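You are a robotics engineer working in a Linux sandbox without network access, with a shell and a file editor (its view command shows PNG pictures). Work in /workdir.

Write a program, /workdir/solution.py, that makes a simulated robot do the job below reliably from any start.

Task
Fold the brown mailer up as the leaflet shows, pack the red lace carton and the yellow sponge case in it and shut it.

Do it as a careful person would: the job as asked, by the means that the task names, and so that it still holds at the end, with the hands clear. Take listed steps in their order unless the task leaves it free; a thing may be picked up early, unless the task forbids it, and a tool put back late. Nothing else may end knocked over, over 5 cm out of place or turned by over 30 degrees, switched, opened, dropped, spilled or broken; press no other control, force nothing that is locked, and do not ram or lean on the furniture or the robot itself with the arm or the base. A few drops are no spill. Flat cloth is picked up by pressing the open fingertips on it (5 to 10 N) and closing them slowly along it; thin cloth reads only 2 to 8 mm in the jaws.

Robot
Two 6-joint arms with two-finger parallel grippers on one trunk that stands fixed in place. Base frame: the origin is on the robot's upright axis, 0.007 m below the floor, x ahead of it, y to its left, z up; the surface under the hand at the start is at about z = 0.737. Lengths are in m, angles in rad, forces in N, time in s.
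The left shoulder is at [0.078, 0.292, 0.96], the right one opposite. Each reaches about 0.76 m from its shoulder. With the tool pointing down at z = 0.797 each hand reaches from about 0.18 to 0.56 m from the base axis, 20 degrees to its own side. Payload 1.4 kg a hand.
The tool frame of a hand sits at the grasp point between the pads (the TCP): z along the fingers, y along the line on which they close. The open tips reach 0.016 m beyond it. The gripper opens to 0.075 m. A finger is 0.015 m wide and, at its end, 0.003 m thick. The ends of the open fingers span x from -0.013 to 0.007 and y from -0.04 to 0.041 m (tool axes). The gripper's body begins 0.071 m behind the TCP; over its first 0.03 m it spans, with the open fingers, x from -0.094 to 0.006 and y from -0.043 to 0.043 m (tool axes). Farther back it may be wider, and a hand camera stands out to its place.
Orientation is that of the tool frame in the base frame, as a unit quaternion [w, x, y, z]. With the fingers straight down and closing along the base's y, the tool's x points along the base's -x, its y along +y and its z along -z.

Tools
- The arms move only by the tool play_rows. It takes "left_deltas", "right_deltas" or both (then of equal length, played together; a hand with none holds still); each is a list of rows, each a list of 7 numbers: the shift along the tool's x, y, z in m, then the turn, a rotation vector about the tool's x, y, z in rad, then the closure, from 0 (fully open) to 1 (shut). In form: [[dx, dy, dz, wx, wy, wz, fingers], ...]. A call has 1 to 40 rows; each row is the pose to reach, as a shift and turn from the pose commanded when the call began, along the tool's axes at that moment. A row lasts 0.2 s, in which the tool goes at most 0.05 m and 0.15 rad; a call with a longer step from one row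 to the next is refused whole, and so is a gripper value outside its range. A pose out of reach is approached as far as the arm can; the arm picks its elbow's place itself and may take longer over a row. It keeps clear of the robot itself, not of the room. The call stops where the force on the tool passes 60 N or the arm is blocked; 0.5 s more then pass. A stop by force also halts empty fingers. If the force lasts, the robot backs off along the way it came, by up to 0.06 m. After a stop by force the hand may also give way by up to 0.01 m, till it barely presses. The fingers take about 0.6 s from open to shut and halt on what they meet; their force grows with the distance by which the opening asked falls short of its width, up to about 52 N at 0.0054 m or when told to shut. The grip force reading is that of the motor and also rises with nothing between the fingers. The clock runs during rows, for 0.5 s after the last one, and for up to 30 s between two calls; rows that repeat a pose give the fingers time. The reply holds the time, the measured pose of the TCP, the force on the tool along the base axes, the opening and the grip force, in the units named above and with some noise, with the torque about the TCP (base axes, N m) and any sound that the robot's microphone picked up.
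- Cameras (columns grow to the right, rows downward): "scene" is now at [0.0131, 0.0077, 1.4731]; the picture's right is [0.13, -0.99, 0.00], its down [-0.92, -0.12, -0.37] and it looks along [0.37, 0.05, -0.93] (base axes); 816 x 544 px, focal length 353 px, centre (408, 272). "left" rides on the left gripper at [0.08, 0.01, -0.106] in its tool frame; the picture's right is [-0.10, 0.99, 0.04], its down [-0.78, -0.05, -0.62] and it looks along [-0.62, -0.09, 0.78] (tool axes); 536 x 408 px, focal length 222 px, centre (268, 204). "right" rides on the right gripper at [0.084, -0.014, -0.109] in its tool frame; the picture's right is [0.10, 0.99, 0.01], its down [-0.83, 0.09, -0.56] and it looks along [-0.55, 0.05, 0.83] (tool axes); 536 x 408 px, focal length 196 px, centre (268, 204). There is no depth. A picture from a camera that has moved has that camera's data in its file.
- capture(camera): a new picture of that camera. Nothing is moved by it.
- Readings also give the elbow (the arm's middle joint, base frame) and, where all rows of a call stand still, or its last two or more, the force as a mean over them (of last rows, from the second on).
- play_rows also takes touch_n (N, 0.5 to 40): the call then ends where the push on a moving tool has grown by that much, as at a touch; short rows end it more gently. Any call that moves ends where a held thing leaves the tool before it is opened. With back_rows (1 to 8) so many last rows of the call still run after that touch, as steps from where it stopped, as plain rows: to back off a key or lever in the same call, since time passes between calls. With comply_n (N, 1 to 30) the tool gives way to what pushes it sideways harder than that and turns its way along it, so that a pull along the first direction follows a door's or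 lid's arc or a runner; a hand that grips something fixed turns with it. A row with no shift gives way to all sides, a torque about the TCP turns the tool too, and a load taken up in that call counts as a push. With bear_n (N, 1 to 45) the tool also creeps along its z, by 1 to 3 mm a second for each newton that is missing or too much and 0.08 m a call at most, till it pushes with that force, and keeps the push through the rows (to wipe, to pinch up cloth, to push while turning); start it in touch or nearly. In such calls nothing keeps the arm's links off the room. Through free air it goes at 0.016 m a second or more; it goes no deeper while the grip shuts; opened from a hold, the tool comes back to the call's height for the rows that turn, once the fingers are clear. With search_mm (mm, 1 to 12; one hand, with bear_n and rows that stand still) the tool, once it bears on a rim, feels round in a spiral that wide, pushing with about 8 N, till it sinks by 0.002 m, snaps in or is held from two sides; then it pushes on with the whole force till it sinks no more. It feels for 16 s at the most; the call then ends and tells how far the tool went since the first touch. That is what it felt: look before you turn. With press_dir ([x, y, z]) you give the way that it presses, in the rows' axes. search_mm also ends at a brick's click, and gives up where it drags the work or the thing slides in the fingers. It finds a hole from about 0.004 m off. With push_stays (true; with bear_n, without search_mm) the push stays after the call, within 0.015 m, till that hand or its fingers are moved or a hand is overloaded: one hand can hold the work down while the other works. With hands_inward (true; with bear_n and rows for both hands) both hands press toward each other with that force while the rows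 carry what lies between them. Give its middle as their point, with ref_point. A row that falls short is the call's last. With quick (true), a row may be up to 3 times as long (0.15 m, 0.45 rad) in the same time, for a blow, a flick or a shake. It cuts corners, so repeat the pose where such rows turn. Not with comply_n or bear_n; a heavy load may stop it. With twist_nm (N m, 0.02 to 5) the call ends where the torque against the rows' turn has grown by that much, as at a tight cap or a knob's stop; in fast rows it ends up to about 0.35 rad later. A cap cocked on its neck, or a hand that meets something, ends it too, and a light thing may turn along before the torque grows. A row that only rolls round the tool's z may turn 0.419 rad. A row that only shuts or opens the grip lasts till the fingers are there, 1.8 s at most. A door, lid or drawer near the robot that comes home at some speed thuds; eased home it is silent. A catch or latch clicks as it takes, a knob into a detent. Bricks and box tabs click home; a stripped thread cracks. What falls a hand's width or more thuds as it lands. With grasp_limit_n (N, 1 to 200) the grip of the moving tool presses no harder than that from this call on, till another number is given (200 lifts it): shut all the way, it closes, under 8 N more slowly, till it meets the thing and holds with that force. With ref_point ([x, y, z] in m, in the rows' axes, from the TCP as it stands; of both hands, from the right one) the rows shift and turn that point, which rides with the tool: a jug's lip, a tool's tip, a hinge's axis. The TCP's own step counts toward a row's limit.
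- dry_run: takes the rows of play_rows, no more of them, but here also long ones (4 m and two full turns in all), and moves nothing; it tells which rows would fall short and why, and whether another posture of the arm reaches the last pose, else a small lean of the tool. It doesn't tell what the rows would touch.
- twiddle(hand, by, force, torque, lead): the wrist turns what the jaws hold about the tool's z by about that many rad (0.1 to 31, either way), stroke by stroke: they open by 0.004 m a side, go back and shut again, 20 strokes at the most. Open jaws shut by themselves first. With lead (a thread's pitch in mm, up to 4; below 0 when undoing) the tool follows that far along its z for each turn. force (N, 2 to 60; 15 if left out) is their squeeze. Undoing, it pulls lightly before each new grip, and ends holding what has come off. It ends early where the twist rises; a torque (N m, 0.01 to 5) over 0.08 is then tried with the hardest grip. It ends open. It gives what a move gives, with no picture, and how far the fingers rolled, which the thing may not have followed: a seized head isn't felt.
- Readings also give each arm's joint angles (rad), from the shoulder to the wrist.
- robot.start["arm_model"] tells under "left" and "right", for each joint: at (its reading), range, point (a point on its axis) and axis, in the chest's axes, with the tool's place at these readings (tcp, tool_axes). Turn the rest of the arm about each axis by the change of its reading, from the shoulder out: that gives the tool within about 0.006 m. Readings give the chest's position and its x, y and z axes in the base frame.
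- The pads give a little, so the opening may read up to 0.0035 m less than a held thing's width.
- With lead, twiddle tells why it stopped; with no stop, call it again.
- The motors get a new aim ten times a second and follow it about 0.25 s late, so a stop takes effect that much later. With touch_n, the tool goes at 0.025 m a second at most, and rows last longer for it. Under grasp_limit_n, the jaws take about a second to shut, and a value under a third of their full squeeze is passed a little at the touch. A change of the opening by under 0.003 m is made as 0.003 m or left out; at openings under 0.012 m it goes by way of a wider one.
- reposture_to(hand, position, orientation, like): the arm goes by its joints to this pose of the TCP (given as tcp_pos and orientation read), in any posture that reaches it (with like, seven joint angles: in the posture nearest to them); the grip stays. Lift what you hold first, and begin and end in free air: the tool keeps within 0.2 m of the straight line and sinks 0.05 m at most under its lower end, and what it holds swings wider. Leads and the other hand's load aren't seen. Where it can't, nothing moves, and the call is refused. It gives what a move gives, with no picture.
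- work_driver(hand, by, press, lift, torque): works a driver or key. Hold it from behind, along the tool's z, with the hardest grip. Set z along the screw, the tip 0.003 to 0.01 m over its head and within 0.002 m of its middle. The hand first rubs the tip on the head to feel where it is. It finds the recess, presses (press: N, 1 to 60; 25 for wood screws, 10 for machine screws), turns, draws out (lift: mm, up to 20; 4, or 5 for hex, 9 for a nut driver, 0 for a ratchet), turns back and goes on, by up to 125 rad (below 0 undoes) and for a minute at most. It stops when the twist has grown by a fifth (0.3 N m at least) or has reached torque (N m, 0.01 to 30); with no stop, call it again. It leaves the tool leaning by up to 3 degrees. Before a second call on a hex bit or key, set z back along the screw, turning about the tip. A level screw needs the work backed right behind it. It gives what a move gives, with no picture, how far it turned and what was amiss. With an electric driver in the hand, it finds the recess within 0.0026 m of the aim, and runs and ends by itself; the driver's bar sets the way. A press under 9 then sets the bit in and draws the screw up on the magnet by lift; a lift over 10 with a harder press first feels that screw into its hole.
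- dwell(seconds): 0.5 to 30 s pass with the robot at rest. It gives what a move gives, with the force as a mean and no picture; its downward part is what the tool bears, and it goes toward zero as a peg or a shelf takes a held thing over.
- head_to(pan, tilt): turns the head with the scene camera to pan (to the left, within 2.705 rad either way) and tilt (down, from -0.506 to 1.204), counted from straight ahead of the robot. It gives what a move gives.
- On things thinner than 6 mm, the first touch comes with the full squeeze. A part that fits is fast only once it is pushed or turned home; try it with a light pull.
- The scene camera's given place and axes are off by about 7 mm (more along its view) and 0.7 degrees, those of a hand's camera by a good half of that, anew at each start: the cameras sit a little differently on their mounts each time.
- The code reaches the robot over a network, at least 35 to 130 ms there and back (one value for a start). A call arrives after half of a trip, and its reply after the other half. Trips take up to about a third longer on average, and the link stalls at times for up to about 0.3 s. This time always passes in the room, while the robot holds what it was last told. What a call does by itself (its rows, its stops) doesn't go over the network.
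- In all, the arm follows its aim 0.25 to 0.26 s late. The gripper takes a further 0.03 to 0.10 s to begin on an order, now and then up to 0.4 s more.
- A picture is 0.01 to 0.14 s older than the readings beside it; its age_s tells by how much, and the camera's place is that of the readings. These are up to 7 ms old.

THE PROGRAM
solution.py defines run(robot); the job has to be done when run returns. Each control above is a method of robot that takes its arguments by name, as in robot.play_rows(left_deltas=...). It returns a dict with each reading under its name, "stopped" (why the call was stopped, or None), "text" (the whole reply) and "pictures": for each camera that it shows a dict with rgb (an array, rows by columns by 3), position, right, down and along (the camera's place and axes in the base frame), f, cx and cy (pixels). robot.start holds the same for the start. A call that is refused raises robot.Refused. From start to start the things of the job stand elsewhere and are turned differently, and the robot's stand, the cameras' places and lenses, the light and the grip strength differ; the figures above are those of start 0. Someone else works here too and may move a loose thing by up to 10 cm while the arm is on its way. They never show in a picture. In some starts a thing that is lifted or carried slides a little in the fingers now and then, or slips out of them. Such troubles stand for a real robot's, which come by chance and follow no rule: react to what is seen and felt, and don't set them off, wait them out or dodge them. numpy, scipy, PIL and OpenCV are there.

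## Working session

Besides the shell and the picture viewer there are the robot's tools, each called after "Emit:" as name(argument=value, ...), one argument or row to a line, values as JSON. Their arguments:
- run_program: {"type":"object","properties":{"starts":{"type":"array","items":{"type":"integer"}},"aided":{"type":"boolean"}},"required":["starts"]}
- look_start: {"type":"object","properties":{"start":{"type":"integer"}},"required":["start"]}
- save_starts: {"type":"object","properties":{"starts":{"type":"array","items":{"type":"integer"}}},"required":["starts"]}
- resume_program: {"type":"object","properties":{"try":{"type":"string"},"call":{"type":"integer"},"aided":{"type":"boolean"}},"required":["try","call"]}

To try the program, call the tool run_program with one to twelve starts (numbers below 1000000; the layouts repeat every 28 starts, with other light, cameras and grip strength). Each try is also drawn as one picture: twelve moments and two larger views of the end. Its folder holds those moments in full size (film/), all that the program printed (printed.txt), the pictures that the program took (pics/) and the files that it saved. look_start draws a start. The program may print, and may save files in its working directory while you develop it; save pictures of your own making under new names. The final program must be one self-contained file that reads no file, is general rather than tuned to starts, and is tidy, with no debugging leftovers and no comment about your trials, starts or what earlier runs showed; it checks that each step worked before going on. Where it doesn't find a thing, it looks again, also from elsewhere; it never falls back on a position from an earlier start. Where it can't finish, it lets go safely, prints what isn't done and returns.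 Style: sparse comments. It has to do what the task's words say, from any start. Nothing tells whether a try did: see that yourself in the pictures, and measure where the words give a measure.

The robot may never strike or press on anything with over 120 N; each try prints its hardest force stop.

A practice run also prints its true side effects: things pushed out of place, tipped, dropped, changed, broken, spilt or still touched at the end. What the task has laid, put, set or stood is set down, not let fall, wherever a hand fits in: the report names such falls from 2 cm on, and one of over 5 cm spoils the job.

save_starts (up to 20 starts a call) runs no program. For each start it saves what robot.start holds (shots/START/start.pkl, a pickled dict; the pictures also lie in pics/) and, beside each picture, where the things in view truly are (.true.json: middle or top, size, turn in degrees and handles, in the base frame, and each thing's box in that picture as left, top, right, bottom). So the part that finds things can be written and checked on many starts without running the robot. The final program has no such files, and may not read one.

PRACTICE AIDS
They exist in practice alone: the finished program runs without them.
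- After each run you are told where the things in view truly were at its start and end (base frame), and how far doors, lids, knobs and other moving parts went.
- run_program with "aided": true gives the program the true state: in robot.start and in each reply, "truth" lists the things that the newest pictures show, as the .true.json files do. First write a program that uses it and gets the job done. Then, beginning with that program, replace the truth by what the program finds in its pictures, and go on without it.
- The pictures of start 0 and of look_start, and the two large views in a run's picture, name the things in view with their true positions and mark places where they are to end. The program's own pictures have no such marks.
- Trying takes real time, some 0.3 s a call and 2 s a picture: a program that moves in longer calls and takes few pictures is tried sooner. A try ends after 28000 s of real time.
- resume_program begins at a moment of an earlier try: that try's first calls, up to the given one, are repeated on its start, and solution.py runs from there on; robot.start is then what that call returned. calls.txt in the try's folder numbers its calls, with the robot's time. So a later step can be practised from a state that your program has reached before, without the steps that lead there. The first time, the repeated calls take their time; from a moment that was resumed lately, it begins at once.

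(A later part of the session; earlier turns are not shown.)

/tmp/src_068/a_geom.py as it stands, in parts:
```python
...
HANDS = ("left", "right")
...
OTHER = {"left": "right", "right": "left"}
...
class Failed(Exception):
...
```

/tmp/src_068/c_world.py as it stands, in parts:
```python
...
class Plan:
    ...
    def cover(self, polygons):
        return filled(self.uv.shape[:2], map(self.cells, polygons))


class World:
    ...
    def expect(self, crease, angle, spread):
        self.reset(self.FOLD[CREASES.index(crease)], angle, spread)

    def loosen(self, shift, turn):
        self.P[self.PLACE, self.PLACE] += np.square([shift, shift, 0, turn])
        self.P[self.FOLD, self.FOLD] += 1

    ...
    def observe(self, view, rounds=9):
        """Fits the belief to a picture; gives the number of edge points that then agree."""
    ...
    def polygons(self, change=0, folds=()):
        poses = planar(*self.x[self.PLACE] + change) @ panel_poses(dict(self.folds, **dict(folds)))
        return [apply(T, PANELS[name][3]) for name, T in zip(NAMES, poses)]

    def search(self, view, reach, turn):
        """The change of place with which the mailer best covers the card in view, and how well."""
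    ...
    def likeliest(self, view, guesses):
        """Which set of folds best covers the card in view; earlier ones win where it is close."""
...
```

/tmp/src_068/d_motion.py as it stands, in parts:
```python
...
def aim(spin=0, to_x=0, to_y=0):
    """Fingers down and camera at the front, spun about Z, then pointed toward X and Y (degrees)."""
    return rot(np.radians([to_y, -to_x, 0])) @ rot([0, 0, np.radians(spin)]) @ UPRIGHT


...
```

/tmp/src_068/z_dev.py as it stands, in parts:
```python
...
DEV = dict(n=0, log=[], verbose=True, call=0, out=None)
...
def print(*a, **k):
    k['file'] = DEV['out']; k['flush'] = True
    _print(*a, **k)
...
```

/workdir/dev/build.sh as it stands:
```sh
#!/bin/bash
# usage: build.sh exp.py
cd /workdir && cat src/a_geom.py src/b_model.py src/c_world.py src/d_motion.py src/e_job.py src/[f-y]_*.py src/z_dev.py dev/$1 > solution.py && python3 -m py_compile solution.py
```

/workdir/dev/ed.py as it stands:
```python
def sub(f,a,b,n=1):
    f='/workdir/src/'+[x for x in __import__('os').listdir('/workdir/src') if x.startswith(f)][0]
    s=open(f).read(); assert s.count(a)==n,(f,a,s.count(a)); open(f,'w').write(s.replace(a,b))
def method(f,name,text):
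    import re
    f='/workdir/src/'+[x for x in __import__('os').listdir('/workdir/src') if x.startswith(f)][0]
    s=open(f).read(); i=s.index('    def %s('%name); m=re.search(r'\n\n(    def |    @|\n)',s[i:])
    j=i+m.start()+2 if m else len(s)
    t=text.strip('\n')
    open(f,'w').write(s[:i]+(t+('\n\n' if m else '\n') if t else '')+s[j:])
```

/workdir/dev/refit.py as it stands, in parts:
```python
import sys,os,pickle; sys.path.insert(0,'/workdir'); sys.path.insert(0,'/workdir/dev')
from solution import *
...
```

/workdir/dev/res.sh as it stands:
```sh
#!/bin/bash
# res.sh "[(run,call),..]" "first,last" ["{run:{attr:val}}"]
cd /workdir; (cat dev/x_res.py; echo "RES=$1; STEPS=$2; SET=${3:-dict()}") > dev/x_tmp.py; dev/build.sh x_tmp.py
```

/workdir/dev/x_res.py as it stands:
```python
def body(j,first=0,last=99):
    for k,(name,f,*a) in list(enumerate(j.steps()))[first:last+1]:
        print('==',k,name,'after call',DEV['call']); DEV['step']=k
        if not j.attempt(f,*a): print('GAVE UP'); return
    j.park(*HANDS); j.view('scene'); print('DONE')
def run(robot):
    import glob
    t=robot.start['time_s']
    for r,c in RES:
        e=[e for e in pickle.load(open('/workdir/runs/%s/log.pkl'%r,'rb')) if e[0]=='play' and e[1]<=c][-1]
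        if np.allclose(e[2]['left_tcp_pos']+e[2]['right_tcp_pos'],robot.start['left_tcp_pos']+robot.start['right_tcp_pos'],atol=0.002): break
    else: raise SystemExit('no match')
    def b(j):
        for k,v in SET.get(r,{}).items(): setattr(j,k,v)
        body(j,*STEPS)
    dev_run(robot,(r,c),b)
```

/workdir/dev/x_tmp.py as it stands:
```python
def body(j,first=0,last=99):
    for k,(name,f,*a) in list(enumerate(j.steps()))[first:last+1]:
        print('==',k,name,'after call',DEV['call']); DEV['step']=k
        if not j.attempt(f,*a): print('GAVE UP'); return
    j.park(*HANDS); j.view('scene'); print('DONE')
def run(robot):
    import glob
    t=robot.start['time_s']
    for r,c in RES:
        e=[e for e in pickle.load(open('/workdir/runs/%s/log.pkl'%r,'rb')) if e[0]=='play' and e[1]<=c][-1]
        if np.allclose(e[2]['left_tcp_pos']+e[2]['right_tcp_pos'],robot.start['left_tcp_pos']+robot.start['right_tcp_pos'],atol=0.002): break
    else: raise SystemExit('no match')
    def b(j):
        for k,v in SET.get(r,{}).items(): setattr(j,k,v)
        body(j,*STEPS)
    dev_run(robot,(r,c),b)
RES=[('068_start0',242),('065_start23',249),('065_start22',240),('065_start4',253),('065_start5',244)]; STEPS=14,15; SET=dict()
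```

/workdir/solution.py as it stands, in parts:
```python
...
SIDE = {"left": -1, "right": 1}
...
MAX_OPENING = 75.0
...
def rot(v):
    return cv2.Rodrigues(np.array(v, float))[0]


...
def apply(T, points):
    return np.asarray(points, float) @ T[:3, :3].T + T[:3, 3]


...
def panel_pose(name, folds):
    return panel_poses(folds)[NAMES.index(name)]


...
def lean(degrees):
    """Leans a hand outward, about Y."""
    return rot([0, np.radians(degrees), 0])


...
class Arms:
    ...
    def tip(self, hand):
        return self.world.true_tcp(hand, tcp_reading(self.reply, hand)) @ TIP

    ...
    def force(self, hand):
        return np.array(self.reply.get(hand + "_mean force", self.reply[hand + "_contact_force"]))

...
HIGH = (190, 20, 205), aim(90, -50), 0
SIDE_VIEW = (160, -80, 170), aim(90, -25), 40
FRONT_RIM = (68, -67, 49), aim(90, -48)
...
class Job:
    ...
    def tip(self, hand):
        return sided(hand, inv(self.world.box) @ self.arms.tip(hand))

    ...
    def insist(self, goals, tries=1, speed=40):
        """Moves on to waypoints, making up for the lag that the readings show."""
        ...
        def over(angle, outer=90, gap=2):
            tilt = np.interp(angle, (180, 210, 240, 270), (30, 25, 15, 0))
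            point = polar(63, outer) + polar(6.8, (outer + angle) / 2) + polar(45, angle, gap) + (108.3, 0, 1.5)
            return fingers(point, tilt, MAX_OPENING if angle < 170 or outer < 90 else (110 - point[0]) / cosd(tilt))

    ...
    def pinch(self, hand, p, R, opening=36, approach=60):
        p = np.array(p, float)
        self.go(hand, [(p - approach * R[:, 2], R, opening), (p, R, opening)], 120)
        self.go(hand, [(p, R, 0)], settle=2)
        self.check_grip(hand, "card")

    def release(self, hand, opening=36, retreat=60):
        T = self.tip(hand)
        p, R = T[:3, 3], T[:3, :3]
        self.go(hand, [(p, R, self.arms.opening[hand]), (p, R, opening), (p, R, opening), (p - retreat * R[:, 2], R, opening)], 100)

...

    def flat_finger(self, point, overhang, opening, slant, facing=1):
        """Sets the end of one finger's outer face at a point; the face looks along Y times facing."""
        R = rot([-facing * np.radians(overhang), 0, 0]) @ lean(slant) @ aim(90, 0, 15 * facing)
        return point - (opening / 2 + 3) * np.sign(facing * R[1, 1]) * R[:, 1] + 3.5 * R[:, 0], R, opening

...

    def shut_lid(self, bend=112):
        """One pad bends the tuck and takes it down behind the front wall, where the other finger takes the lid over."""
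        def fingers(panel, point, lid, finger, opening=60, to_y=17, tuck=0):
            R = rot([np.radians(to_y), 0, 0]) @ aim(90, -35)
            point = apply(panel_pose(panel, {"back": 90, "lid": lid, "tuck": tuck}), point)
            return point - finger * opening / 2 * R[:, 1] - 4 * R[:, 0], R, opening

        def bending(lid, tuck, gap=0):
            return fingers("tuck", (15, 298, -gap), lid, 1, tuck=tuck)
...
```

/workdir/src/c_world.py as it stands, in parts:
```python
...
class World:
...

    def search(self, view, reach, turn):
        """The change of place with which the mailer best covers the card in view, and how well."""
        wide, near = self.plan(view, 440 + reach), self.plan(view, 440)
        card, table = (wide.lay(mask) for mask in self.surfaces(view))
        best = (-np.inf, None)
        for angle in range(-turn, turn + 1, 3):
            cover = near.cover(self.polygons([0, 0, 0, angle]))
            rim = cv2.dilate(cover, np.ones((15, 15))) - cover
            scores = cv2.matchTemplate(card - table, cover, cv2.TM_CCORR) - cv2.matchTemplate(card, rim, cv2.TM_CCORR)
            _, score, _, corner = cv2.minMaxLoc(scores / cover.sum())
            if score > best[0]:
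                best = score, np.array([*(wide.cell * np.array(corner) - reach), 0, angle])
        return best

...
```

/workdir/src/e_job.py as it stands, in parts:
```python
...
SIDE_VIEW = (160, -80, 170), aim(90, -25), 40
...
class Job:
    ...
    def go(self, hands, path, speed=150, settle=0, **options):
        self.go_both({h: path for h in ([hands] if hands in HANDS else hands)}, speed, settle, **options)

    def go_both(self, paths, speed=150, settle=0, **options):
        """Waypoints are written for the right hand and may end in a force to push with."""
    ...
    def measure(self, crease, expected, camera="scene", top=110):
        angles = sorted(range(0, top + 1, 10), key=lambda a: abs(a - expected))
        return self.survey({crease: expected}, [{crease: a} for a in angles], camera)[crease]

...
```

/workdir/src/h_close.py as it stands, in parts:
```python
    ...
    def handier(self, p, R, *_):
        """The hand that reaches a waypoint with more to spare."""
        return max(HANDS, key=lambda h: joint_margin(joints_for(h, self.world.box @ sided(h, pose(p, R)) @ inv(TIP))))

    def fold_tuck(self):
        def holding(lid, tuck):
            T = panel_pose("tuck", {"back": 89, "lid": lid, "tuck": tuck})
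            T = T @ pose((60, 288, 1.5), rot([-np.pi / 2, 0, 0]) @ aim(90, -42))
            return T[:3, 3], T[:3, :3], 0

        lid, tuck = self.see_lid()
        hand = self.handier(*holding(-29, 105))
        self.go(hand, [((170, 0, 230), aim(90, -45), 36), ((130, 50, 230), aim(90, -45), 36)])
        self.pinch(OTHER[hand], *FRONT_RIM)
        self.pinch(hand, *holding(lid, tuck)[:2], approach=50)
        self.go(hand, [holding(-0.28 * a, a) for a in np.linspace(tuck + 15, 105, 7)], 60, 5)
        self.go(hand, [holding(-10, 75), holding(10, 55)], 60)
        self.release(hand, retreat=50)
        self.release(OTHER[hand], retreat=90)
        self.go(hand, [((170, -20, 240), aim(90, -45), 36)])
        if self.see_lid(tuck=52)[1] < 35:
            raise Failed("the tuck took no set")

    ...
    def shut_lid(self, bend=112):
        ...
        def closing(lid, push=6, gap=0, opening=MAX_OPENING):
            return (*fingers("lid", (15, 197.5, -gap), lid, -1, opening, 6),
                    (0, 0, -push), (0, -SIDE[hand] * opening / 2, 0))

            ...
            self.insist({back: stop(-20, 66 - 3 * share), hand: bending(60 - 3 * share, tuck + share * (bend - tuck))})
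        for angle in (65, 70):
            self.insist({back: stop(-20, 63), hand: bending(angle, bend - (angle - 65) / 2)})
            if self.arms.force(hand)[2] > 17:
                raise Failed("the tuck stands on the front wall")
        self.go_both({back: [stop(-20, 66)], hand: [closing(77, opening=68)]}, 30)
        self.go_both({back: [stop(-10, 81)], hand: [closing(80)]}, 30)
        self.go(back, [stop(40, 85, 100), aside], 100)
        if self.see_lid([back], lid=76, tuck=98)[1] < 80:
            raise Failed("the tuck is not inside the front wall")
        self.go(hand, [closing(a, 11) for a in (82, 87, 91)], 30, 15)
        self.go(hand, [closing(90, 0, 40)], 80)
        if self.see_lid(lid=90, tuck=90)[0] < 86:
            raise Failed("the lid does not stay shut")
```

```bash
cd /workdir && cat > dev/lg <<'EOF'
#!/usr/bin/env python3
# lg run_dir_glob first_step [maxlines]: compact log
import sys,glob,re
d=sorted(glob.glob('/workdir/runs/'+(sys.argv[1] if sys.argv[1]!='-' else '*')))[-1]
L=open(d+'/log.txt').read().split('\n'); on=False; n=0; mx=int(sys.argv[3]) if len(sys.argv)>3 else 45
for l in L:
    if l.startswith('== %s '%sys.argv[2]) or l.startswith(sys.argv[2]+' '): on=True
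    if not on or not l.strip(): continue
    if not l.startswith('#'):
        l=re.sub(r' ?\b([LR](fe|be|outer|top|inner|wing)|front|back)=(8[3-9]|9[0-5])\b','',l)
    print(l[:210]); n+=1
    if n>=mx: break
EOF
chmod +x dev/lg; dev/lg - 14 50
```

```text
== 14 fold the tuck after call 242
#243 t496 | L [-159,-80,170] e[1,0,0] F[-2,-4,-2] w40 | R [159,-81,169] e[-1,-1,-1] F[2,-4,-1] w40 BOX[0.404,0.016,0.739] -89.0 0 
  TRUE [0.404, 0.016, 0.739] -89.0 tilt 0
  seen 1 scene 229 of 316 [401.1  15.2 738.7 -89. ] tuck=-1
  TRUE [0.404, 0.016, 0.739] -89.0 tilt 0 lid=1
  seen 2 left 197 of 397 [401.4  16.6 738.8 -88. ] tuck=-1
  TRUE [0.404, 0.016, 0.739] -89.0 tilt 0 lid=1
  seen 3 right 150 of 387 [398.1  16.1 738.8 -88.6] tuck=-1
#247 t499 | R [129,50,229] e[-1,0,-1] F[1,-8,-3] w37 
#248 t501 | L [-67,-69,49] e[1,-2,0] F[-1,0,3] w36 
#249 t503 | L [-67,-68,49] e[1,-1,0] F[0,0,2] w2 BOX[0.402,0.015,0.739] -89.0 0 
#250 t505 | R [60,71,221] e[0,-1,-2] F[-1,7,2] w37 
#251 t507 | R [60,72,221] e[0,-1,-2] F[2,-6,0] w2 lid=-2 tuck=-1
#252 t511 | l [-67,-64,50] e[1,3,1] F[0,0,2] w2 | R [57,105,189] e[-3,-1,5] F[1,-2,3] w2 BOX[0.409,0.018,0.739] -87.0 0 back=85 lid=-18 tuck=99
#253 t514 | l [-67,-67,49] e[1,0,0] F[0,-1,2] w2 | R [61,22,205] e[1,1,0] F[-3,5,0] w2 BOX[0.402,0.015,0.74] -89.0 1 back=91 lid=5 tuck=58
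#254 t516 | R [94,-11,219] e[0,0,-2] F[-3,3,-1] w36 BOX[0.402,0.015,0.739] -89.0 0 lid=-0 tuck=52
#255 t519 | L [-135,-70,109] e[-1,-2,-1] F[0,0,-3] w35 
#256 t521 | R [170,-20,238] e[0,0,-2] F[0,-5,-2] w36 
#257 t522 | L [-159,-81,169] e[1,-1,-1] F[0,-1,-3] w38 | R [161,-81,169] e[1,-1,-1] F[-1,5,1] w39 
  TRUE [0.402, 0.015, 0.739] -89.0 tilt 0 tuck=52
  seen 4 scene 299 of 355 [399.   14.3 738.8 -89.3] tuck=48
  TRUE [0.402, 0.015, 0.739] -89.0 tilt 0 tuck=52
  seen 5 left 208 of 410 [397.   15.4 738.9 -89.3] lid=-2 tuck=48
  TRUE [0.402, 0.015, 0.739] -89.0 tilt 0 tuck=52
  seen 6 right 166 of 404 [395.9  14.9 739.1 -89. ] lid=2 tuck=3
RETRY the tuck took no set
#261 t525 | L [-160,-80,168] e[0,0,0] F[-1,1,0] w38 | R [160,-80,167] e[0,-1,-1] F[0,3,0] w39 
#262 t526 | R [174,-80,192] e[1,0,-2] F[-1,-1,-2] w59 
#263 t528 | L [-173,-79,195] e[0,1,-1] F[0,0,-3] w58 
#264 t532 | L [-213,-7,110] e[2,-1,0] F[-1,-2,0] w0 | R [214,-15,108] e[-1,-1,-2] F[3,-5,0] w0 
#265 t535 | L [-160,-79,170] e[0,1,0] F[-1,0,0] w40 | R [161,-81,169] e[1,-1,-1] F[0,0,-2] w40 
  TRUE [0.402, 0.015, 0.739] -89.0 tilt 0 tuck=52
  MOVED 0.5725405812263489 [-44  -4   0   0]
  seen 7 scene 146 of 327 [353.6  14.  739.1 -89. ] lid=2 tuck=-2
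  TRUE [0.402, 0.015, 0.739] -89.0 tilt 0 tuck=52
  seen 8 left 63 of 342 [355.5  12.9 739.1 -88.1] Rtop=81
  TRUE [0.402, 0.015, 0.739] -89.0 tilt 0 tuck=52
  seen 9 right 176 of 407 [394.1  14.9 739.3 -89.3] lid=3 tuck=1 Rtop=81
#269 t538 | R [130,50,228] e[0,0,-2] F[1,-7,-2] w37 
#270 t540 | L [-67,-68,49] e[1,-1,0] F[-1,0,3] w37 
#271 t542 | L [-67,-68,49] e[1,-1,0] F[0,0,1] w2 BOX[0.398,0.015,0.739] -89.0 0 
#272 t544 | R [60,63,222] e[0,0,-1] F[-1,7,1] w37 
#273 t546 | R [60,62,221] e[0,-1,-2] F[-1,3,0] w0 
RETRY the right hand missed the card
#274 t546 | L [-67,-68,49] e[0,0,0] F[0,0,0] w2 | R [60,62,218] e[0,0,-2] F[-1,3,1] w0 
#275 t548 | L [-90,-68,68] e[0,0,0] F[1,0,-4] w22 BOX[0.398,0.014,0.739] -89.0 0 
#276 t550 | R [79,62,237] e[0,0,-3] F[-1,-2,-2] w0 
#277 t554 | L [-213,-7,110] e[2,0,0] F[0,-4,-1] w0 | R [215,-13,109] e[0,-1,-1] F[-2,6,0] w0 
#278 t557 | L [-160,-80,169] e[0,0,-1] F[-1,-3,-2] w40 | R [161,-80,169] e[1,0,-1] F[2,-1,-3] w40 
  TRUE [0.398, 0.014, 0.739] -89.0 tilt 0 tuck=52
```

```bash
cd /workdir && python3 -c "
import cv2,numpy as np
d='runs/069_start0/'
ims=[cv2.imread(d+'seen_%02d.jpg'%i) for i in (5,6)]
s=cv2.imread(d+'seen_04.jpg')[120:324,310:578]; s=cv2.resize(s,None,fx=2,fy=2)
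cv2.imwrite('pics/a.jpg',np.hstack(ims+[s]))"
```

```text
(no output)
```

View /workdir/pics/a.jpg

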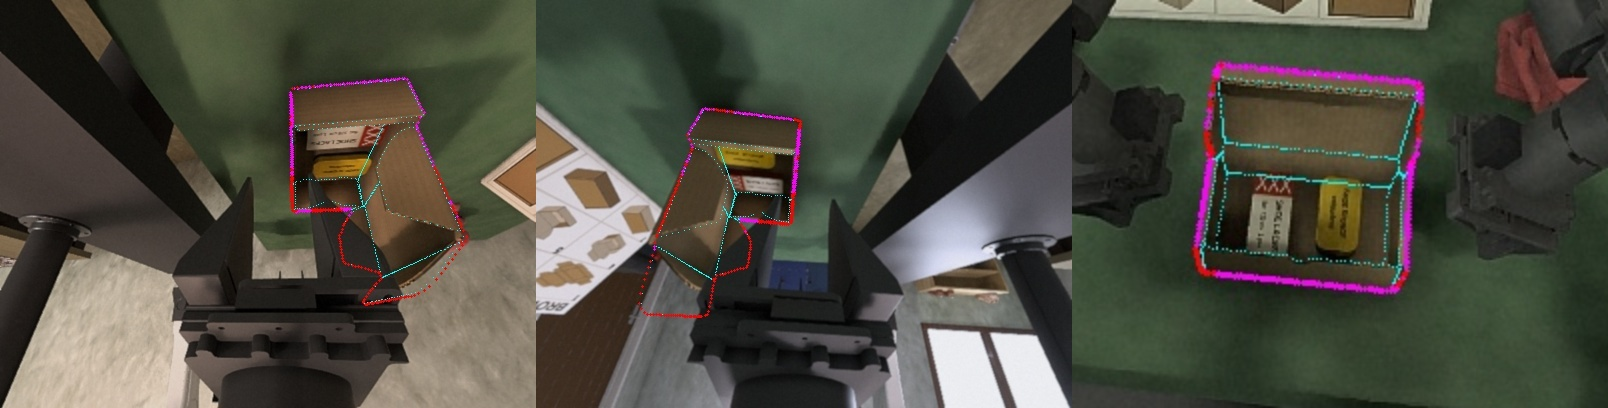

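```bash
cd /workdir && cat > /tmp/e.py <<'EOF'
import sys; sys.path.insert(0,'/workdir/dev')
from ed import *
sub('c','def search(self, view, reach, turn):','def search(self, view, reach, turn, folds=()):')
sub('c','near.cover(self.polygons([0, 0, 0, angle]))','near.cover(self.polygons([0, 0, 0, angle], folds))')
method('e','survey','''
    def survey(self, expected=(), others=(), camera="scene"):
        """Finds the mailer again; folds that were worked on are as expected or like one of the others."""
        world, view = self.world, self.view(camera)
        guesses = [dict(expected, **folds) for folds in [{}, *others]]
        world.loosen(5, 2)
        if camera == "scene":
            fit, change = max((world.search(view, 120, 30, folds) for folds in (expected, world.likeliest(view, guesses))),
                              key=lambda found: found[0])
            if fit > 0.2 and (abs(change) > [8, 8, 1, 4]).any():
                print('  MOVED', fit, change)  # DEV
                world.x[world.PLACE] += change
        for name, angle in world.likeliest(view, guesses).items():
            world.expect(name, angle, 6)
        count = world.observe(view)
        DEV['log'][-1] += [self.world.x.copy(), self.world.P.copy()]  # DEV
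        if count < 25:
            raise Failed("the mailer is not seen where it should be")
        return world.folds
''')
sub('h','''        lid, tuck = self.see_lid()
        hand = self.handier(*holding(-29, 105))
''','''        tuck, lid = self.measure("tuck", self.world.folds["tuck"], top=60), self.world.folds["lid"]
        hand = self.handier(*holding(-29, 105))
        if tuck > 35:
            return
''')
sub('h','''        self.go(hand, [((170, -20, 240), aim(90, -45), 36)])
        if self.see_lid(tuck=52)[1] < 35:''','''        self.go_both({hand: [((170, -20, 240), aim(90, -45), 36), SIDE_VIEW], OTHER[hand]: [SIDE_VIEW]})
        if self.measure("tuck", 52, top=60) < 35:''')
method('h','see_lid','''
    def see_lid(self, hand, lid, tuck):
        """The angles of the lowered lid and its tuck, as a hand's camera sees them from the side."""
        self.go(hand, [SIDE_VIEW])
        others = [{"lid": a, "tuck": t} for a in range(90, 9, -10) for t in (95, 55, 40, 70)]
        folds = self.survey({"lid": lid, "tuck": tuck}, others, hand)
        return folds["lid"], folds["tuck"]
''')
sub('h','''        lid, tuck = self.see_lid()
        back, aside''','''        self.go(HANDS, [SIDE_VIEW])
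        lid, tuck = self.measure("lid", self.world.folds["lid"], top=60), 52
        if lid > 12:
            lid, tuck = self.see_lid(self.near, lid, tuck)
        back, aside''')
sub('h','self.see_lid([back], lid=76, tuck=98)[1] < 80','self.see_lid(back, 76, 98)[1] < 80')
sub('h','''        self.go(hand, [closing(90, 0, 40)], 80)
        if self.see_lid(lid=90, tuck=90)[0] < 86:''','''        self.go(hand, [closing(90, 0, 40), SIDE_VIEW], 80)
        if self.see_lid(back, 90, 90)[0] < 85:''')
EOF
python3 /tmp/e.py && dev/res.sh "[('068_start0',242),('065_start23',249),('065_start22',240),('065_start4',253),('065_start5',244)]" 14,15 && echo ok
```

```text
ok
```

Emit:
resume_program(
  try="068_start0",
  call=242,
  aided=true,
)

```text
start 0: the program ran to its end; ended at 574 s after 41 calls; force stops 0; side effects: none; picture: runs/070_start0/film.png
truly, at the start (base frame, m): brown mailer middle [0.301, 0.052, 0.739], turned -75.0 degrees; red lace carton middle [0.296, 0.432, 0.746], turned -166.0 degrees; brown mailer inside top [0.305, 0.053, 0.74], turned -75.0 degrees; yellow sponge case middle [0.341, -0.282, 0.746], turned 173.0 degrees; brown mailer right outer wall middle [0.338, -0.083, 0.739], turned to 0.0 degrees (shut 90.0, open 0.0); brown mailer right wall top middle [0.347, -0.117, 0.739], turned to 0.0 degrees (shut 90.0, open 0.0); brown mailer right inner wall middle [0.356, -0.15, 0.739], turned to 0.0 degrees (shut 90.0, open 0.0); brown mailer right front ear middle [0.243, -0.104, 0.739], turned to -0.0 degrees (shut 90.0, open 0.0); brown mailer right back ear middle [0.43, -0.053, 0.739], turned to 0.0 degrees (shut 90.0, open 0.0); brown mailer front wall middle [0.207, 0.026, 0.739], turned to 0.0 degrees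 (shut 90.0, open 0.0); brown mailer left outer wall middle [0.264, 0.187, 0.739], turned to 0.0 degrees (shut 90.0, open 0.0); brown mailer back wall middle [0.396, 0.078, 0.739], turned to -0.0 degrees (shut 90.0, open 0.0); brown mailer left wall top middle [0.255, 0.22, 0.739], turned to 0.0 degrees (shut 90.0, open 0.0); brown mailer left back ear middle [0.358, 0.207, 0.739], turned to 0.0 degrees (shut 90.0, open 0.0); brown mailer left inner wall middle [0.246, 0.253, 0.739], turned to 0.0 degrees (shut 90.0, open 0.0); brown mailer left front ear middle [0.172, 0.156, 0.739], turned to -0.0 degrees (shut 90.0, open 0.0)
truly, at the end (base frame, m): brown mailer middle [0.392, 0.011, 0.739], turned -87.0 degrees; yellow sponge case middle [0.41, -0.028, 0.749], turned -177.0 degrees; brown mailer left wall top middle [0.385, 0.116, 0.802], turned to 91.5 degrees (shut 90.0, open 0.0); lace stud middle [0.564, 0.486, 0.754], turned -84.0 degrees; brown mailer left outer wall middle [0.385, 0.12, 0.771], turned to 89.6 degrees (shut 90.0, open 0.0); lace stud middle [0.559, 0.528, 0.754], turned -84.0 degrees; brown mailer left lid wing middle [0.383, 0.108, 0.784], turned to 88.9 degrees (shut 90.0, open 0.0); brown mailer right wall top middle [0.398, -0.094, 0.802], turned to 90.6 degrees (shut 90.0, open 0.0); brown mailer left inner wall middle [0.386, 0.112, 0.771], turned to 87.9 degrees (shut 90.0, open 0.0); brown mailer right outer wall middle [0.398, -0.097, 0.771], turned to 89.6 degrees (shut 90.0, open 0.0); brown mailer right lid wing middle [0.394, -0.086, 0.784], turned to 88.9 degrees (shut 90.0, open 0.0); lace holder middle [0.599, 0.448, 0.744], turned -84.0 degrees; brown mailer right inner wall middle [0.398, -0.09, 0.771], turned to 88.7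 degrees (shut 90.0, open 0.0); brown mailer lid middle [0.392, 0.011, 0.808], turned to 83.6 degrees (shut 90.0, open 0.0); brown mailer tuck flap middle [0.328, 0.007, 0.785], turned to 95.5 degrees (shut 90.0, open 0.0); brown mailer front wall middle [0.325, 0.007, 0.77], turned to 89.6 degrees (shut 90.0, open 0.0)
truly, parts that move: brown mailer right outer wall turns from 90 (shut) to 0 (open) degrees: 0 at the start, 0 to 89.6 on the way, 89.6 at the end; brown mailer right wall top turns from 90 (shut) to 0 (open) degrees: 0 at the start, 0 to 90.7 on the way, 90.6 at the end; brown mailer right inner wall turns from 90 (shut) to 0 (open) degrees: 0 at the start, 0 to 88.7 on the way, 88.7 at the end; brown mailer right front ear turns from 90 (shut) to 0 (open) degrees: -0 at the start, -0 to 89.6 on the way, 89.6 at the end; brown mailer right back ear turns from 90 (shut) to 0 (open) degrees: 0 at the start, 0 to 0 on the way, 0 at the end; brown mailer front wall turns from 90 (shut) to 0 (open) degrees: 0 at the start, 0 to 90.5 on the way, 89.6 at the end; brown mailer left outer wall turns from 90 (shut) to 0 (open) degrees: 0 at the start, 0 to 89.6 on the way, 89.6 at the end; brown mailer back wall turns from 90 (shut) to 0 (open) degrees: -0 at the start, -0 to 91.2 on the way, 91.2 at the end
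```

```bash
cd /workdir && dev/lg - 15 40
```

```text
== 15 shut the lid after call 254
#255 t522 | L [-160,-80,170] e[0,0,0] F[0,-5,-2] w38 | R [159,-81,169] e[-1,-1,-1] F[-1,2,0] w39 
  TRUE [0.406, 0.016, 0.739] -89.0 tilt 0 lid=1 tuck=51
  seen 3 scene 308 of 350 [403.9  14.1 738.7 -89.2] tuck=48
#257 t525 | R [12,82,248] e[1,-1,-2] F[5,-9,-4] w60 
#258 t527 | L [-67,-69,50] e[1,-2,1] F[0,-2,2] w35 
#259 t529 | L [-67,-68,49] e[1,-1,0] F[-1,0,1] w3 BOX[0.406,0.015,0.739] -89.0 0 
#260 t532 | R [9,26,215] e[-3,4,2] F[-2,6,3] w60 lid=12 tuck=64
#261 t534 | L [-134,-68,108] e[0,0,-2] F[2,-1,-4] w36 
#262 t536 | L [-159,-81,168] e[1,-1,-2] F[0,-1,-2] w38 
#263 t540 | R [9,-49,126] e[-3,-1,3] F[0,-1,3] w60 BOX[0.405,0.015,0.739] -90.0 0 lid=53 tuck=78
#264 t544 | L [20,70,41] e[1,-1,-1] F[1,9,-3] w0 BOX[0.407,0.015,0.739] -90.0 0 tuck=75
#265 t546 | L [19,70,41] e[2,1,-1] F[1,5,-2] w0 | R [13,-49,114] e[-2,-5,0] F[2,-5,2] w60 BOX[0.408,0.014,0.739] -88.0 0 lid=58 Rwing=88
#266 t546 | L [20,70,43] e[2,5,0] F[2,12,-3] w0 | R [13,-43,111] e[-1,-9,-2] F[2,-7,1] w60 BOX[0.409,0.014,0.739] -88.0 0 tuck=82
#267 t548 | L [19,70,42] e[3,8,1] F[1,8,0] w0 | R [12,-34,108] e[0,-12,-3] F[3,-6,2] w60 BOX[0.41,0.014,0.739] -87.0 0 tuck=92
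#268 t549 | L [19,69,42] e[3,12,1] F[0,8,-1] w0 | R [13,-27,107] e[1,-16,-5] F[3,-9,1] w60 BOX[0.41,0.015,0.739] -87.0 0 lid=56 tuck=103
#269 t550 | L [19,69,42] e[3,14,2] F[0,11,1] w0 | R [13,-24,107] e[2,-17,-6] F[4,-6,2] w60 BOX[0.408,0.015,0.739] -87.0 0 tuck=108
#270 t551 | L [19,66,42] e[3,15,2] F[-1,9,1] w0 | R [12,-23,109] e[2,-16,-6] F[2,-5,2] w60 BOX[0.406,0.015,0.739] -86.0 0 lid=55 tuck=112
#271 t552 | L [18,65,41] e[3,14,2] F[1,8,0] w0 | R [10,-22,94] e[0,-12,-3] F[3,-5,5] w60 BOX[0.405,0.015,0.739] -86.0 0 lid=59 tuck=119
#272 t553 | L [18,63,41] e[2,11,1] F[-2,-4,0] w0 | R [9,-22,85] e[-3,-5,1] F[0,-2,6] w60 BOX[0.403,0.016,0.739] -87.0 0 lid=64 tuck=125
#273 t555 | L [18,69,41] e[-1,1,-1] F[-2,-7,1] w0 | R [8,-28,82] e[-10,12,9] F[1,-2,6] w67 lid=69 tuck=116
#274 t556 | L [9,84,41] e[0,0,-1] F[0,-7,1] w0 | R [7,-32,78] e[-12,13,9] F[-2,2,5] w74 BOX[0.404,0.016,0.739] -87.0 0 lid=73 tuck=105
#275 t559 | L [-158,60,169] e[2,0,-1] F[1,-3,0] w0 
#276 t561 | L [-159,-80,171] e[1,0,1] F[1,5,0] w40 lid=74 tuck=103
  TRUE [0.404, 0.016, 0.739] -87.0 tilt 0 lid=74 tuck=103
  seen 4 left 286 of 373 [400.5  15.6 738.6 -86.4] lid=73 tuck=101
#278 t566 | R [7,-40,68] e[-17,13,18] F[4,-1,21] w73 BOX[0.398,0.017,0.739] -87.0 0 lid=84 tuck=96
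#279 t569 | R [160,-81,168] e[0,-1,-2] F[-2,3,-1] w40 BOX[0.392,0.011,0.739] -87.0 0 
#280 t570 | L [-160,-80,170] e[0,0,0] F[0,3,1] w40 
  TRUE [0.392, 0.011, 0.739] -87.0 tilt 0 lid=84 tuck=96
  seen 5 left 324 of 398 [387.6  12.1 738.8 -86.2] lid=96 tuck=79
#282 t574 | L [-392,-60,191] e[1,1,0] F[0,-2,0] w0 | R [406,-115,190] e[0,0,-1] F[-2,-4,-2] w0 
  TRUE [0.392, 0.011, 0.739] -87.0 tilt 0 lid=84 tuck=96
DONE
```

```bash
cd /workdir && python3 -c "
import cv2,numpy as np
d='runs/070_start0/'
ims=[cv2.resize(cv2.imread(d+'seen_%02d.jpg'%i)[50:260,240:460],None,fx=2.5,fy=2.5) for i in (4,5)]
cv2.imwrite('pics/a.jpg',np.hstack(ims))"
```

```text
(no output)
```

View /workdir/pics/a.jpg

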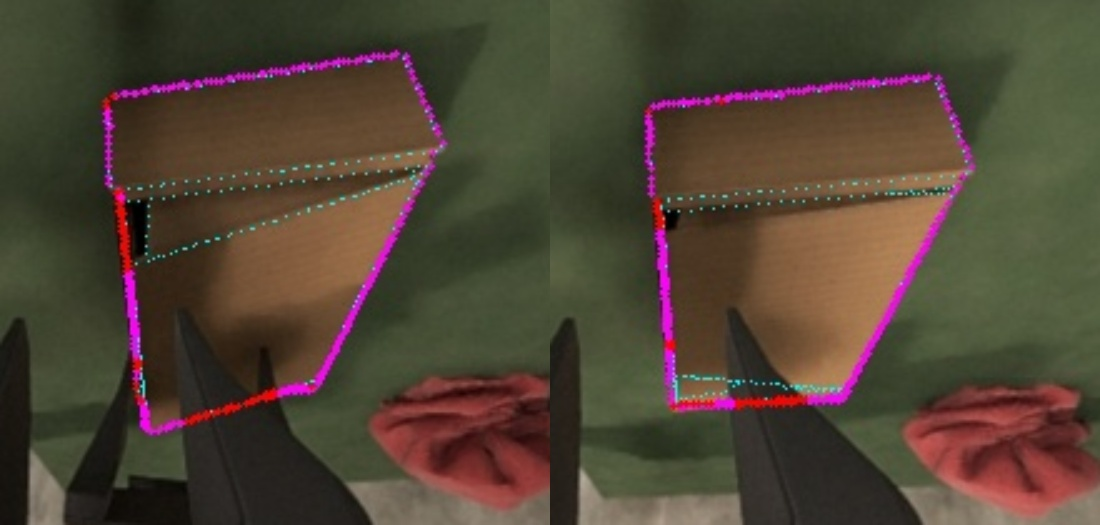

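```bash
cd /workdir && cat > /tmp/e.py <<'EOF'
import sys; sys.path.insert(0,'/workdir/dev')
from ed import *
method('h','shut_lid','''
    def tuck_in(self, lid, tuck, bend=112):
        """One pad bends the tuck and takes it down behind the front wall, where the other finger takes the lid over."""
        def fingers(panel, point, lid, finger, opening=60, to_y=17, tuck=0):
            R = rot([np.radians(to_y), 0, 0]) @ aim(90, -35)
            point = apply(panel_pose(panel, {"back": 90, "lid": lid, "tuck": tuck}), point)
            return point + (0, slid, 0) - finger * opening / 2 * R[:, 1] - 4 * R[:, 0], R, opening

        def bending(lid, tuck, gap=0):
            return fingers("tuck", (15, 298, -gap), lid, 1, tuck=tuck)

        def lowering(angle):
            return bending(angle, tuck + np.interp(angle - lid, (0, 15, 60), (0, 3, 12)))

        def closing(lid, push=6, gap=0, opening=MAX_OPENING):
            return (*fingers("lid", (15, 197.5, -gap), lid, -1, opening, np.interp(lid, (80, 87), (6, -6))),
                    (0, 0, -push), (0, -SIDE[hand] * opening / 2, 0))

        def stop(x, y, z=45):
            R = lean(58) @ aim(90, 0, -15)
            return (x, y, z) - 3 * R[:, 1] + 3.5 * R[:, 0], R, 0

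        back, aside, slid = self.handier(*stop(-10, 81)), ((160, 60, 170), aim(90, -45), 0), 0
        hand = OTHER[back]
        p, R, opening = bending(lid, tuck, 25)
        self.go(hand, [(p + (130, 0, 20), R, opening), (p, R, opening)])
        if lid < 12:
            self.pinch(back, *FRONT_RIM)
            self.go(hand, [lowering(lid), lowering(16)], 40)
            self.release(back, retreat=90)
            self.go(back, [SIDE_VIEW])
        self.go(hand, [lowering(a) for a in np.linspace(max(lid, 16), 58, 6)], 50)
        self.go(back, [aside, stop(40, 85, 100), stop(-10, 81), stop(-20, 68)], 100)
        for angle, bent in ((59, 78), (58, 90), (57, 101), (57, bend), (57, bend), (57, bend), (65, bend), (70, bend - 6)):
            self.insist({back: stop(-20, 64), hand: bending(angle, bent)})
            slid = self.tip(back)[1, 3] - 68
            if self.arms.force(hand)[2] > 17:
                raise Failed("the tuck stands on the front wall")
        self.go_both({back: [stop(-20, 66)], hand: [closing(77, opening=68)]}, 30)
        self.go_both({back: [stop(-10, 81)], hand: [closing(80)]}, 30)
        self.go(back, [stop(40, 85, 100), aside], 100)
        if self.see_lid(back, 76, 98)[1] < 80:
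            raise Failed("the tuck is not inside the front wall")
        self.go(hand, [closing(a, 9) for a in (83, 87, 90)], 30, 5)
        self.go(hand, [closing(90, 0, 40), SIDE_VIEW], 80)

    def shut_lid(self):
        hand, R = self.near, aim(90, -35)
        self.go(HANDS, [SIDE_VIEW])
        lid, tuck = self.measure("lid", self.world.folds["lid"], top=60), 52
        if lid > 12:
            lid, tuck = self.see_lid(hand, lid, tuck)
        if tuck < 80:
            self.tuck_in(lid, tuck)
            self.survey({"lid": 88, "tuck": 92})
            if self.see_lid(hand, 84, 95)[0] < 72:
                raise Failed("the tuck came out again")
        self.go(hand, [((15, -45, 115), R, 0)])
        self.go(hand, [((15, -45, 66), R, 0), ((15, -45, 64), R, 0, (0, 0, -10))], 40, 20)
        self.go(hand, [((15, -45, 115), R, 0), SIDE_VIEW], 100)
        self.survey({"lid": 90, "tuck": 90})
        if self.see_lid(hand, 84, 95)[0] < 86:
            raise Failed("the lid does not stay shut")
''')
method('h','flat_finger','')
sub('e','SIDE_VIEW = (160, -80, 170), aim(90, -25), 40','SIDE_VIEW = (160, -80, 170), aim(90, -25), MAX_OPENING')
EOF
python3 /tmp/e.py && dev/res.sh "[('068_start0',242),('065_start23',249),('065_start22',240),('065_start4',253),('065_start5',244)]" 14,15 && python3 -c "
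from solution import *
from builtins import print
R=lean(58)@aim(90,0,-15); print(R[:,1])"
```

```text
[ 0.2 -1.   0.1]
```

Emit:
resume_program(
  try="065_start23",
  call=249,
  aided=true,
)

```text
start 23: the program ran to its end; ended at 693 s after 92 calls; force stops 0; side effects: none; picture: runs/071_start23/film.png
truly, at the start (base frame, m): brown mailer middle [0.442, -0.106, 0.741], turned -64.0 degrees; red lace carton middle [0.484, 0.329, 0.748], turned 135.0 degrees; brown mailer inside top [0.445, -0.104, 0.742], turned -64.0 degrees; yellow sponge case middle [0.439, -0.432, 0.748], turned -118.0 degrees; brown mailer left inner wall middle [0.35, 0.082, 0.741], turned to 0.0 degrees (shut 90.0, open 0.0); brown mailer front wall middle [0.354, -0.149, 0.741], turned to 0.0 degrees (shut 90.0, open 0.0); brown mailer left wall top middle [0.365, 0.051, 0.741], turned to 0.0 degrees (shut 90.0, open 0.0); brown mailer left outer wall middle [0.381, 0.02, 0.741], turned to 0.0 degrees (shut 90.0, open 0.0); brown mailer right front ear middle [0.414, -0.27, 0.741], turned to -0.0 degrees (shut 90.0, open 0.0); brown mailer left front ear middle [0.296, -0.027, 0.741], turned to -0.0 degrees (shut 90.0, open 0.0); brown mailer right outer wall middle [0.503, -0.232, 0.741], turned to 0.0 degrees (shut 90.0, open 0.0); brown mailer left back ear middle [0.47, 0.057, 0.741], turned to 0.0 degrees (shut 90.0, open 0.0); brown mailer right wall top middle [0.518, -0.263, 0.741], turned to 0.0 degrees (shut 90.0, open 0.0); brown mailer right inner wall middle [0.533, -0.294, 0.741], turned to 0.0 degrees (shut 90.0, open 0.0); brown mailer back wall middle [0.53, -0.063, 0.741], turned to -0.0 degrees (shut 90.0, open 0.0); brown mailer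 right back ear middle [0.588, -0.185, 0.741], turned to 0.0 degrees (shut 90.0, open 0.0)
truly, at the end (base frame, m): brown mailer middle [0.423, -0.009, 0.741], turned -82.0 degrees; brown mailer left wall top middle [0.409, 0.095, 0.804], turned to 89.3 degrees (shut 90.0, open 0.0); brown mailer right wall top middle [0.438, -0.113, 0.804], turned to 90.5 degrees (shut 90.0, open 0.0); brown mailer left outer wall middle [0.409, 0.098, 0.772], turned to 89.6 degrees (shut 90.0, open 0.0); brown mailer right outer wall middle [0.438, -0.117, 0.772], turned to 89.6 degrees (shut 90.0, open 0.0); brown mailer left lid wing middle [0.41, 0.087, 0.778], turned to 89.1 degrees (shut 90.0, open 0.0); brown mailer left inner wall middle [0.41, 0.091, 0.773], turned to 90.0 degrees (shut 90.0, open 0.0); brown mailer right lid wing middle [0.436, -0.106, 0.778], turned to 89.1 degrees (shut 90.0, open 0.0); brown mailer right inner wall middle [0.437, -0.11, 0.773], turned to 88.8 degrees (shut 90.0, open 0.0); brown mailer lid middle [0.424, -0.009, 0.801], turned to 91.0 degrees (shut 90.0, open 0.0); brown mailer front wall middle [0.357, -0.018, 0.772], turned to 89.3 degrees (shut 90.0, open 0.0); brown mailer tuck flap middle [0.36, -0.018, 0.771], turned to 88.6 degrees (shut 90.0, open 0.0); brown mailer back wall middle [0.489, 0.0, 0.772], turned to 91.0 degrees (shut 90.0, open 0.0); lace holder middle [0.797, 0.285, 0.746], turned -91.0 degrees
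truly, parts that move: brown mailer left inner wall turns from 90 (shut) to 0 (open) degrees: 0 at the start, 0 to 109.9 on the way, 90 at the end; brown mailer front wall turns from 90 (shut) to 0 (open) degrees: 0 at the start, -0.1 to 147.8 on the way, 89.3 at the end; brown mailer left wall top turns from 90 (shut) to 0 (open) degrees: 0 at the start, 0 to 99.1 on the way, 89.3 at the end; brown mailer left outer wall turns from 90 (shut) to 0 (open) degrees: 0 at the start, 0 to 90.3 on the way, 89.6 at the end; brown mailer right front ear turns from 90 (shut) to 0 (open) degrees: -0 at the start, -31 to 149.4 on the way, 89.6 at the end; brown mailer left front ear turns from 90 (shut) to 0 (open) degrees: -0 at the start, -31 to 147.3 on the way, 89.6 at the end; brown mailer right outer wall turns from 90 (shut) to 0 (open) degrees: 0 at the start, -0.1 to 90.4 on the way, 89.6 at the end; brown mailer left back ear turns from 90 (shut) to 0 (open) degrees: 0 at the start, 0 to 149.8 on the way, 89.6 at the end
```

```bash
cd /workdir && dev/lg - 14 60 | grep -v "^  TRUE"
```

```text
== 14 fold the tuck after call 249
  seen 1 scene 269 of 318 [426.  -15.1 736.1 -87.3] lid=1 tuck=-2
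#251 t525 | R [130,49,231] e[0,-1,1] F[0,-8,-2] w36 BOX[0.422,-0.009,0.741] -88.0 0 
#252 t527 | L [-69,-67,50] e[-1,0,1] F[-1,-3,2] w36 
#253 t529 | L [-69,-66,51] e[-1,1,2] F[0,0,1] w2 BOX[0.424,-0.009,0.741] -87.0 0 
#254 t531 | R [59,68,223] e[-1,0,0] F[-1,13,2] w36 BOX[0.424,-0.008,0.741] -87.0 0 
#255 t532 | R [59,70,224] e[-1,2,1] F[0,5,2] w2 tuck=-2
#256 t537 | l [-68,-62,51] e[0,5,2] F[0,0,2] w2 | R [57,106,192] e[-3,0,8] F[1,-2,3] w2 BOX[0.431,-0.007,0.741] -86.0 0 back=85 lid=-16 tuck=97
#257 t539 | l [-68,-64,51] e[0,3,2] F[3,2,-1] w2 | R [60,24,207] e[0,2,2] F[-3,6,0] w2 BOX[0.427,-0.009,0.742] -87.0 1 front=90 back=91 lid=8 tuck=56
#258 t541 | R [94,-9,222] e[0,0,0] F[-2,4,-1] w36 BOX[0.426,-0.009,0.741] -87.0 0 lid=2 tuck=51
#259 t544 | L [-135,-66,110] e[0,0,-1] F[1,0,-2] w36 
#260 t547 | L [-160,-80,171] e[0,0,1] F[0,0,-1] w75 | R [160,-81,170] e[0,-1,0] F[0,3,0] w75 
  seen 2 scene 303 of 347 [430.8 -15.8 736.1 -86.6] lid=2 tuck=47
== 15 shut the lid after call 261
#262 t548 | L [-159,-80,171] e[1,0,1] F[-2,-2,0] w75 | R [159,-80,170] e[-1,0,0] F[0,-6,-2] w75 
  seen 3 scene 300 of 347 [430.8 -16.  736.1 -86.6] lid=1 tuck=46
#264 t552 | R [10,74,248] e[-2,-1,-1] F[-1,3,1] w59 
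#265 t554 | L [-68,-69,49] e[0,-2,0] F[-2,-2,2] w36 
#266 t556 | L [-67,-68,50] e[1,-1,1] F[0,2,2] w2 BOX[0.428,-0.009,0.741] -87.0 0 
#267 t558 | R [10,29,217] e[-1,6,3] F[-3,8,1] w59 BOX[0.428,-0.009,0.741] -86.0 0 lid=13 tuck=60
#268 t561 | L [-133,-67,109] e[2,1,0] F[2,0,-2] w36 
#269 t563 | L [-160,-81,171] e[0,-1,1] F[-1,-5,-2] w75 
#270 t567 | R [10,-50,126] e[-2,-1,0] F[2,-1,4] w59 BOX[0.418,-0.006,0.741] -83.0 0 lid=55 tuck=76 Rwing=88
#271 t571 | L [18,72,42] e[-1,1,0] F[2,9,-2] w0 BOX[0.419,-0.006,0.741] -83.0 0 tuck=73
#272 t572 | L [20,68,41] e[0,1,-1] F[2,7,-1] w0 | R [11,-46,115] e[-2,-3,1] F[2,-6,1] w59 BOX[0.426,-0.004,0.741] -83.0 0 lid=60
#273 t573 | L [19,69,42] e[1,4,-1] F[1,3,-1] w0 | R [11,-42,111] e[-3,-7,0] F[1,-6,2] w59 BOX[0.427,-0.004,0.741] -83.0 0 tuck=77
#274 t574 | L [20,71,42] e[1,8,0] F[2,8,-1] w0 | R [12,-34,108] e[-2,-11,-3] F[0,-6,3] w59 BOX[0.429,-0.005,0.741] -82.0 0 tuck=85
#275 t576 | L [19,71,42] e[2,12,0] F[2,8,-1] w0 | R [12,-24,107] e[-2,-15,-4] F[1,-9,1] w59 BOX[0.43,-0.004,0.741] -82.0 0 lid=59 tuck=98
#276 t576 | L [19,71,42] e[1,16,1] F[2,11,-1] w0 | R [12,-21,108] e[-2,-17,-4] F[0,-8,2] w59 tuck=101
#277 t577 | L [19,69,42] e[1,18,2] F[5,13,-3] w0 | R [12,-20,108] e[-2,-17,-4] F[0,-8,2] w59 BOX[0.429,-0.004,0.741] -82.0 0 lid=57 tuck=105
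#278 t578 | L [19,68,42] e[2,19,2] F[1,9,1] w0 | R [12,-22,95] e[-2,-13,-1] F[1,-5,6] w60 BOX[0.428,-0.005,0.741] -82.0 0 lid=63 tuck=109
#279 t580 | L [19,68,42] e[2,20,2] F[2,9,-1] w0 | R [11,-23,84] e[-3,-4,2] F[3,-4,9] w60 BOX[0.428,-0.004,0.741] -82.0 0 lid=70 tuck=111
#280 t582 | L [18,71,42] e[-1,2,1] F[-2,-6,0] w0 | R [12,-32,79] e[-6,9,6] F[1,-2,3] w69 BOX[0.425,-0.006,0.741] -82.0 0 lid=78 tuck=100
#281 t583 | L [9,85,43] e[1,1,1] F[-3,-8,1] w0 | R [11,-36,74] e[-6,9,5] F[1,1,6] w75 BOX[0.425,-0.007,0.741] -82.0 0 lid=82 tuck=97
#282 t586 | L [-160,61,169] e[0,1,-1] F[2,7,0] w0 
#283 t588 | L [-160,-78,169] e[0,2,-1] F[1,4,1] w75 BOX[0.425,-0.008,0.741] -82.0 0 
  seen 4 left 295 of 383 [429.  -13.9 736.1 -81.8] lid=83 tuck=91
#285 t590 | R [14,-37,71] e[-6,8,6] F[1,-2,10] w75 lid=91 tuck=89
#286 t594 | R [159,-80,169] e[-1,0,-1] F[-1,1,-1] w75 BOX[0.424,-0.008,0.741] -82.0 0 
  seen 5 scene 276 of 299 [428.2 -15.1 736.1 -82. ] lid=87 tuck=92
#288 t595 | R [159,-79,169] e[-1,1,-1] F[-1,3,0] w75 
  seen 6 right 346 of 439 [427.5 -15.6 736.3 -82.9] lid=85 tuck=94 Ltop=82
#290 t597 | R [16,-44,116] e[1,1,1] F[1,-5,1] w0 
#291 t604 | R [16,-46,64] e[-7,4,8] F[1,2,12] w0 
#292 t606 | R [159,-80,170] e[-1,0,0] F[-2,7,0] w75 
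  seen 7 scene 310 of 333 [427.7 -15.4 736.3 -82. ] lid=89 tuck=86 Ltop=81
#294 t608 | R [159,-79,170] e[-1,1,0] F[-1,-2,0] w75 
  seen 8 right 341 of 443 [427.4 -15.9 736.4 -82.8] lid=85 tuck=95 Ltop=79
RETRY the lid does not stay shut
#296 t609 | L [-164,-64,169] e[0,1,0] F[-2,-4,-2] w75 | R [159,-77,170] e[-1,0,0] F[0,-2,0] w75 
#297 t610 | L [-176,-63,195] e[1,0,-1] F[3,4,0] w75 
#298 t612 | R [172,-78,196] e[0,0,-1] F[0,-2,-2] w75 
```

```bash
cd /workdir && ls runs/071_start23/pics | head -30 | tr '\n' ' '; python3 -c "
import cv2,numpy as np
d='runs/071_start23/'
ims=[cv2.resize(cv2.imread(d+'seen_%02d.jpg'%i)[60:280,100:320],None,fx=2.5,fy=2.5) for i in (8,)]
ims.append(cv2.resize(cv2.imread(d+'seen_07.jpg')[150:260,370:520],None,fx=5,fy=5))
cv2.imwrite('pics/a.jpg',np.hstack(ims))"
```

```text
292_scene.json 292_scene.png 293_scene.json 293_scene.png 304_scene.json 304_scene.png 306_scene.json 306_scene.png 328_left.json 328_left.png 331_scene.json 331_scene.png 333_right.json 333_right.png 337_scene.json 337_scene.png 339_right.json 339_right.png 345_scene.json 345_scene.png 347_right.json 347_right.png 351_scene.json 351_scene.png 353_right.json 353_right.png 359_scene.json 359_scene.png 361_right.json 361_right.png 
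```

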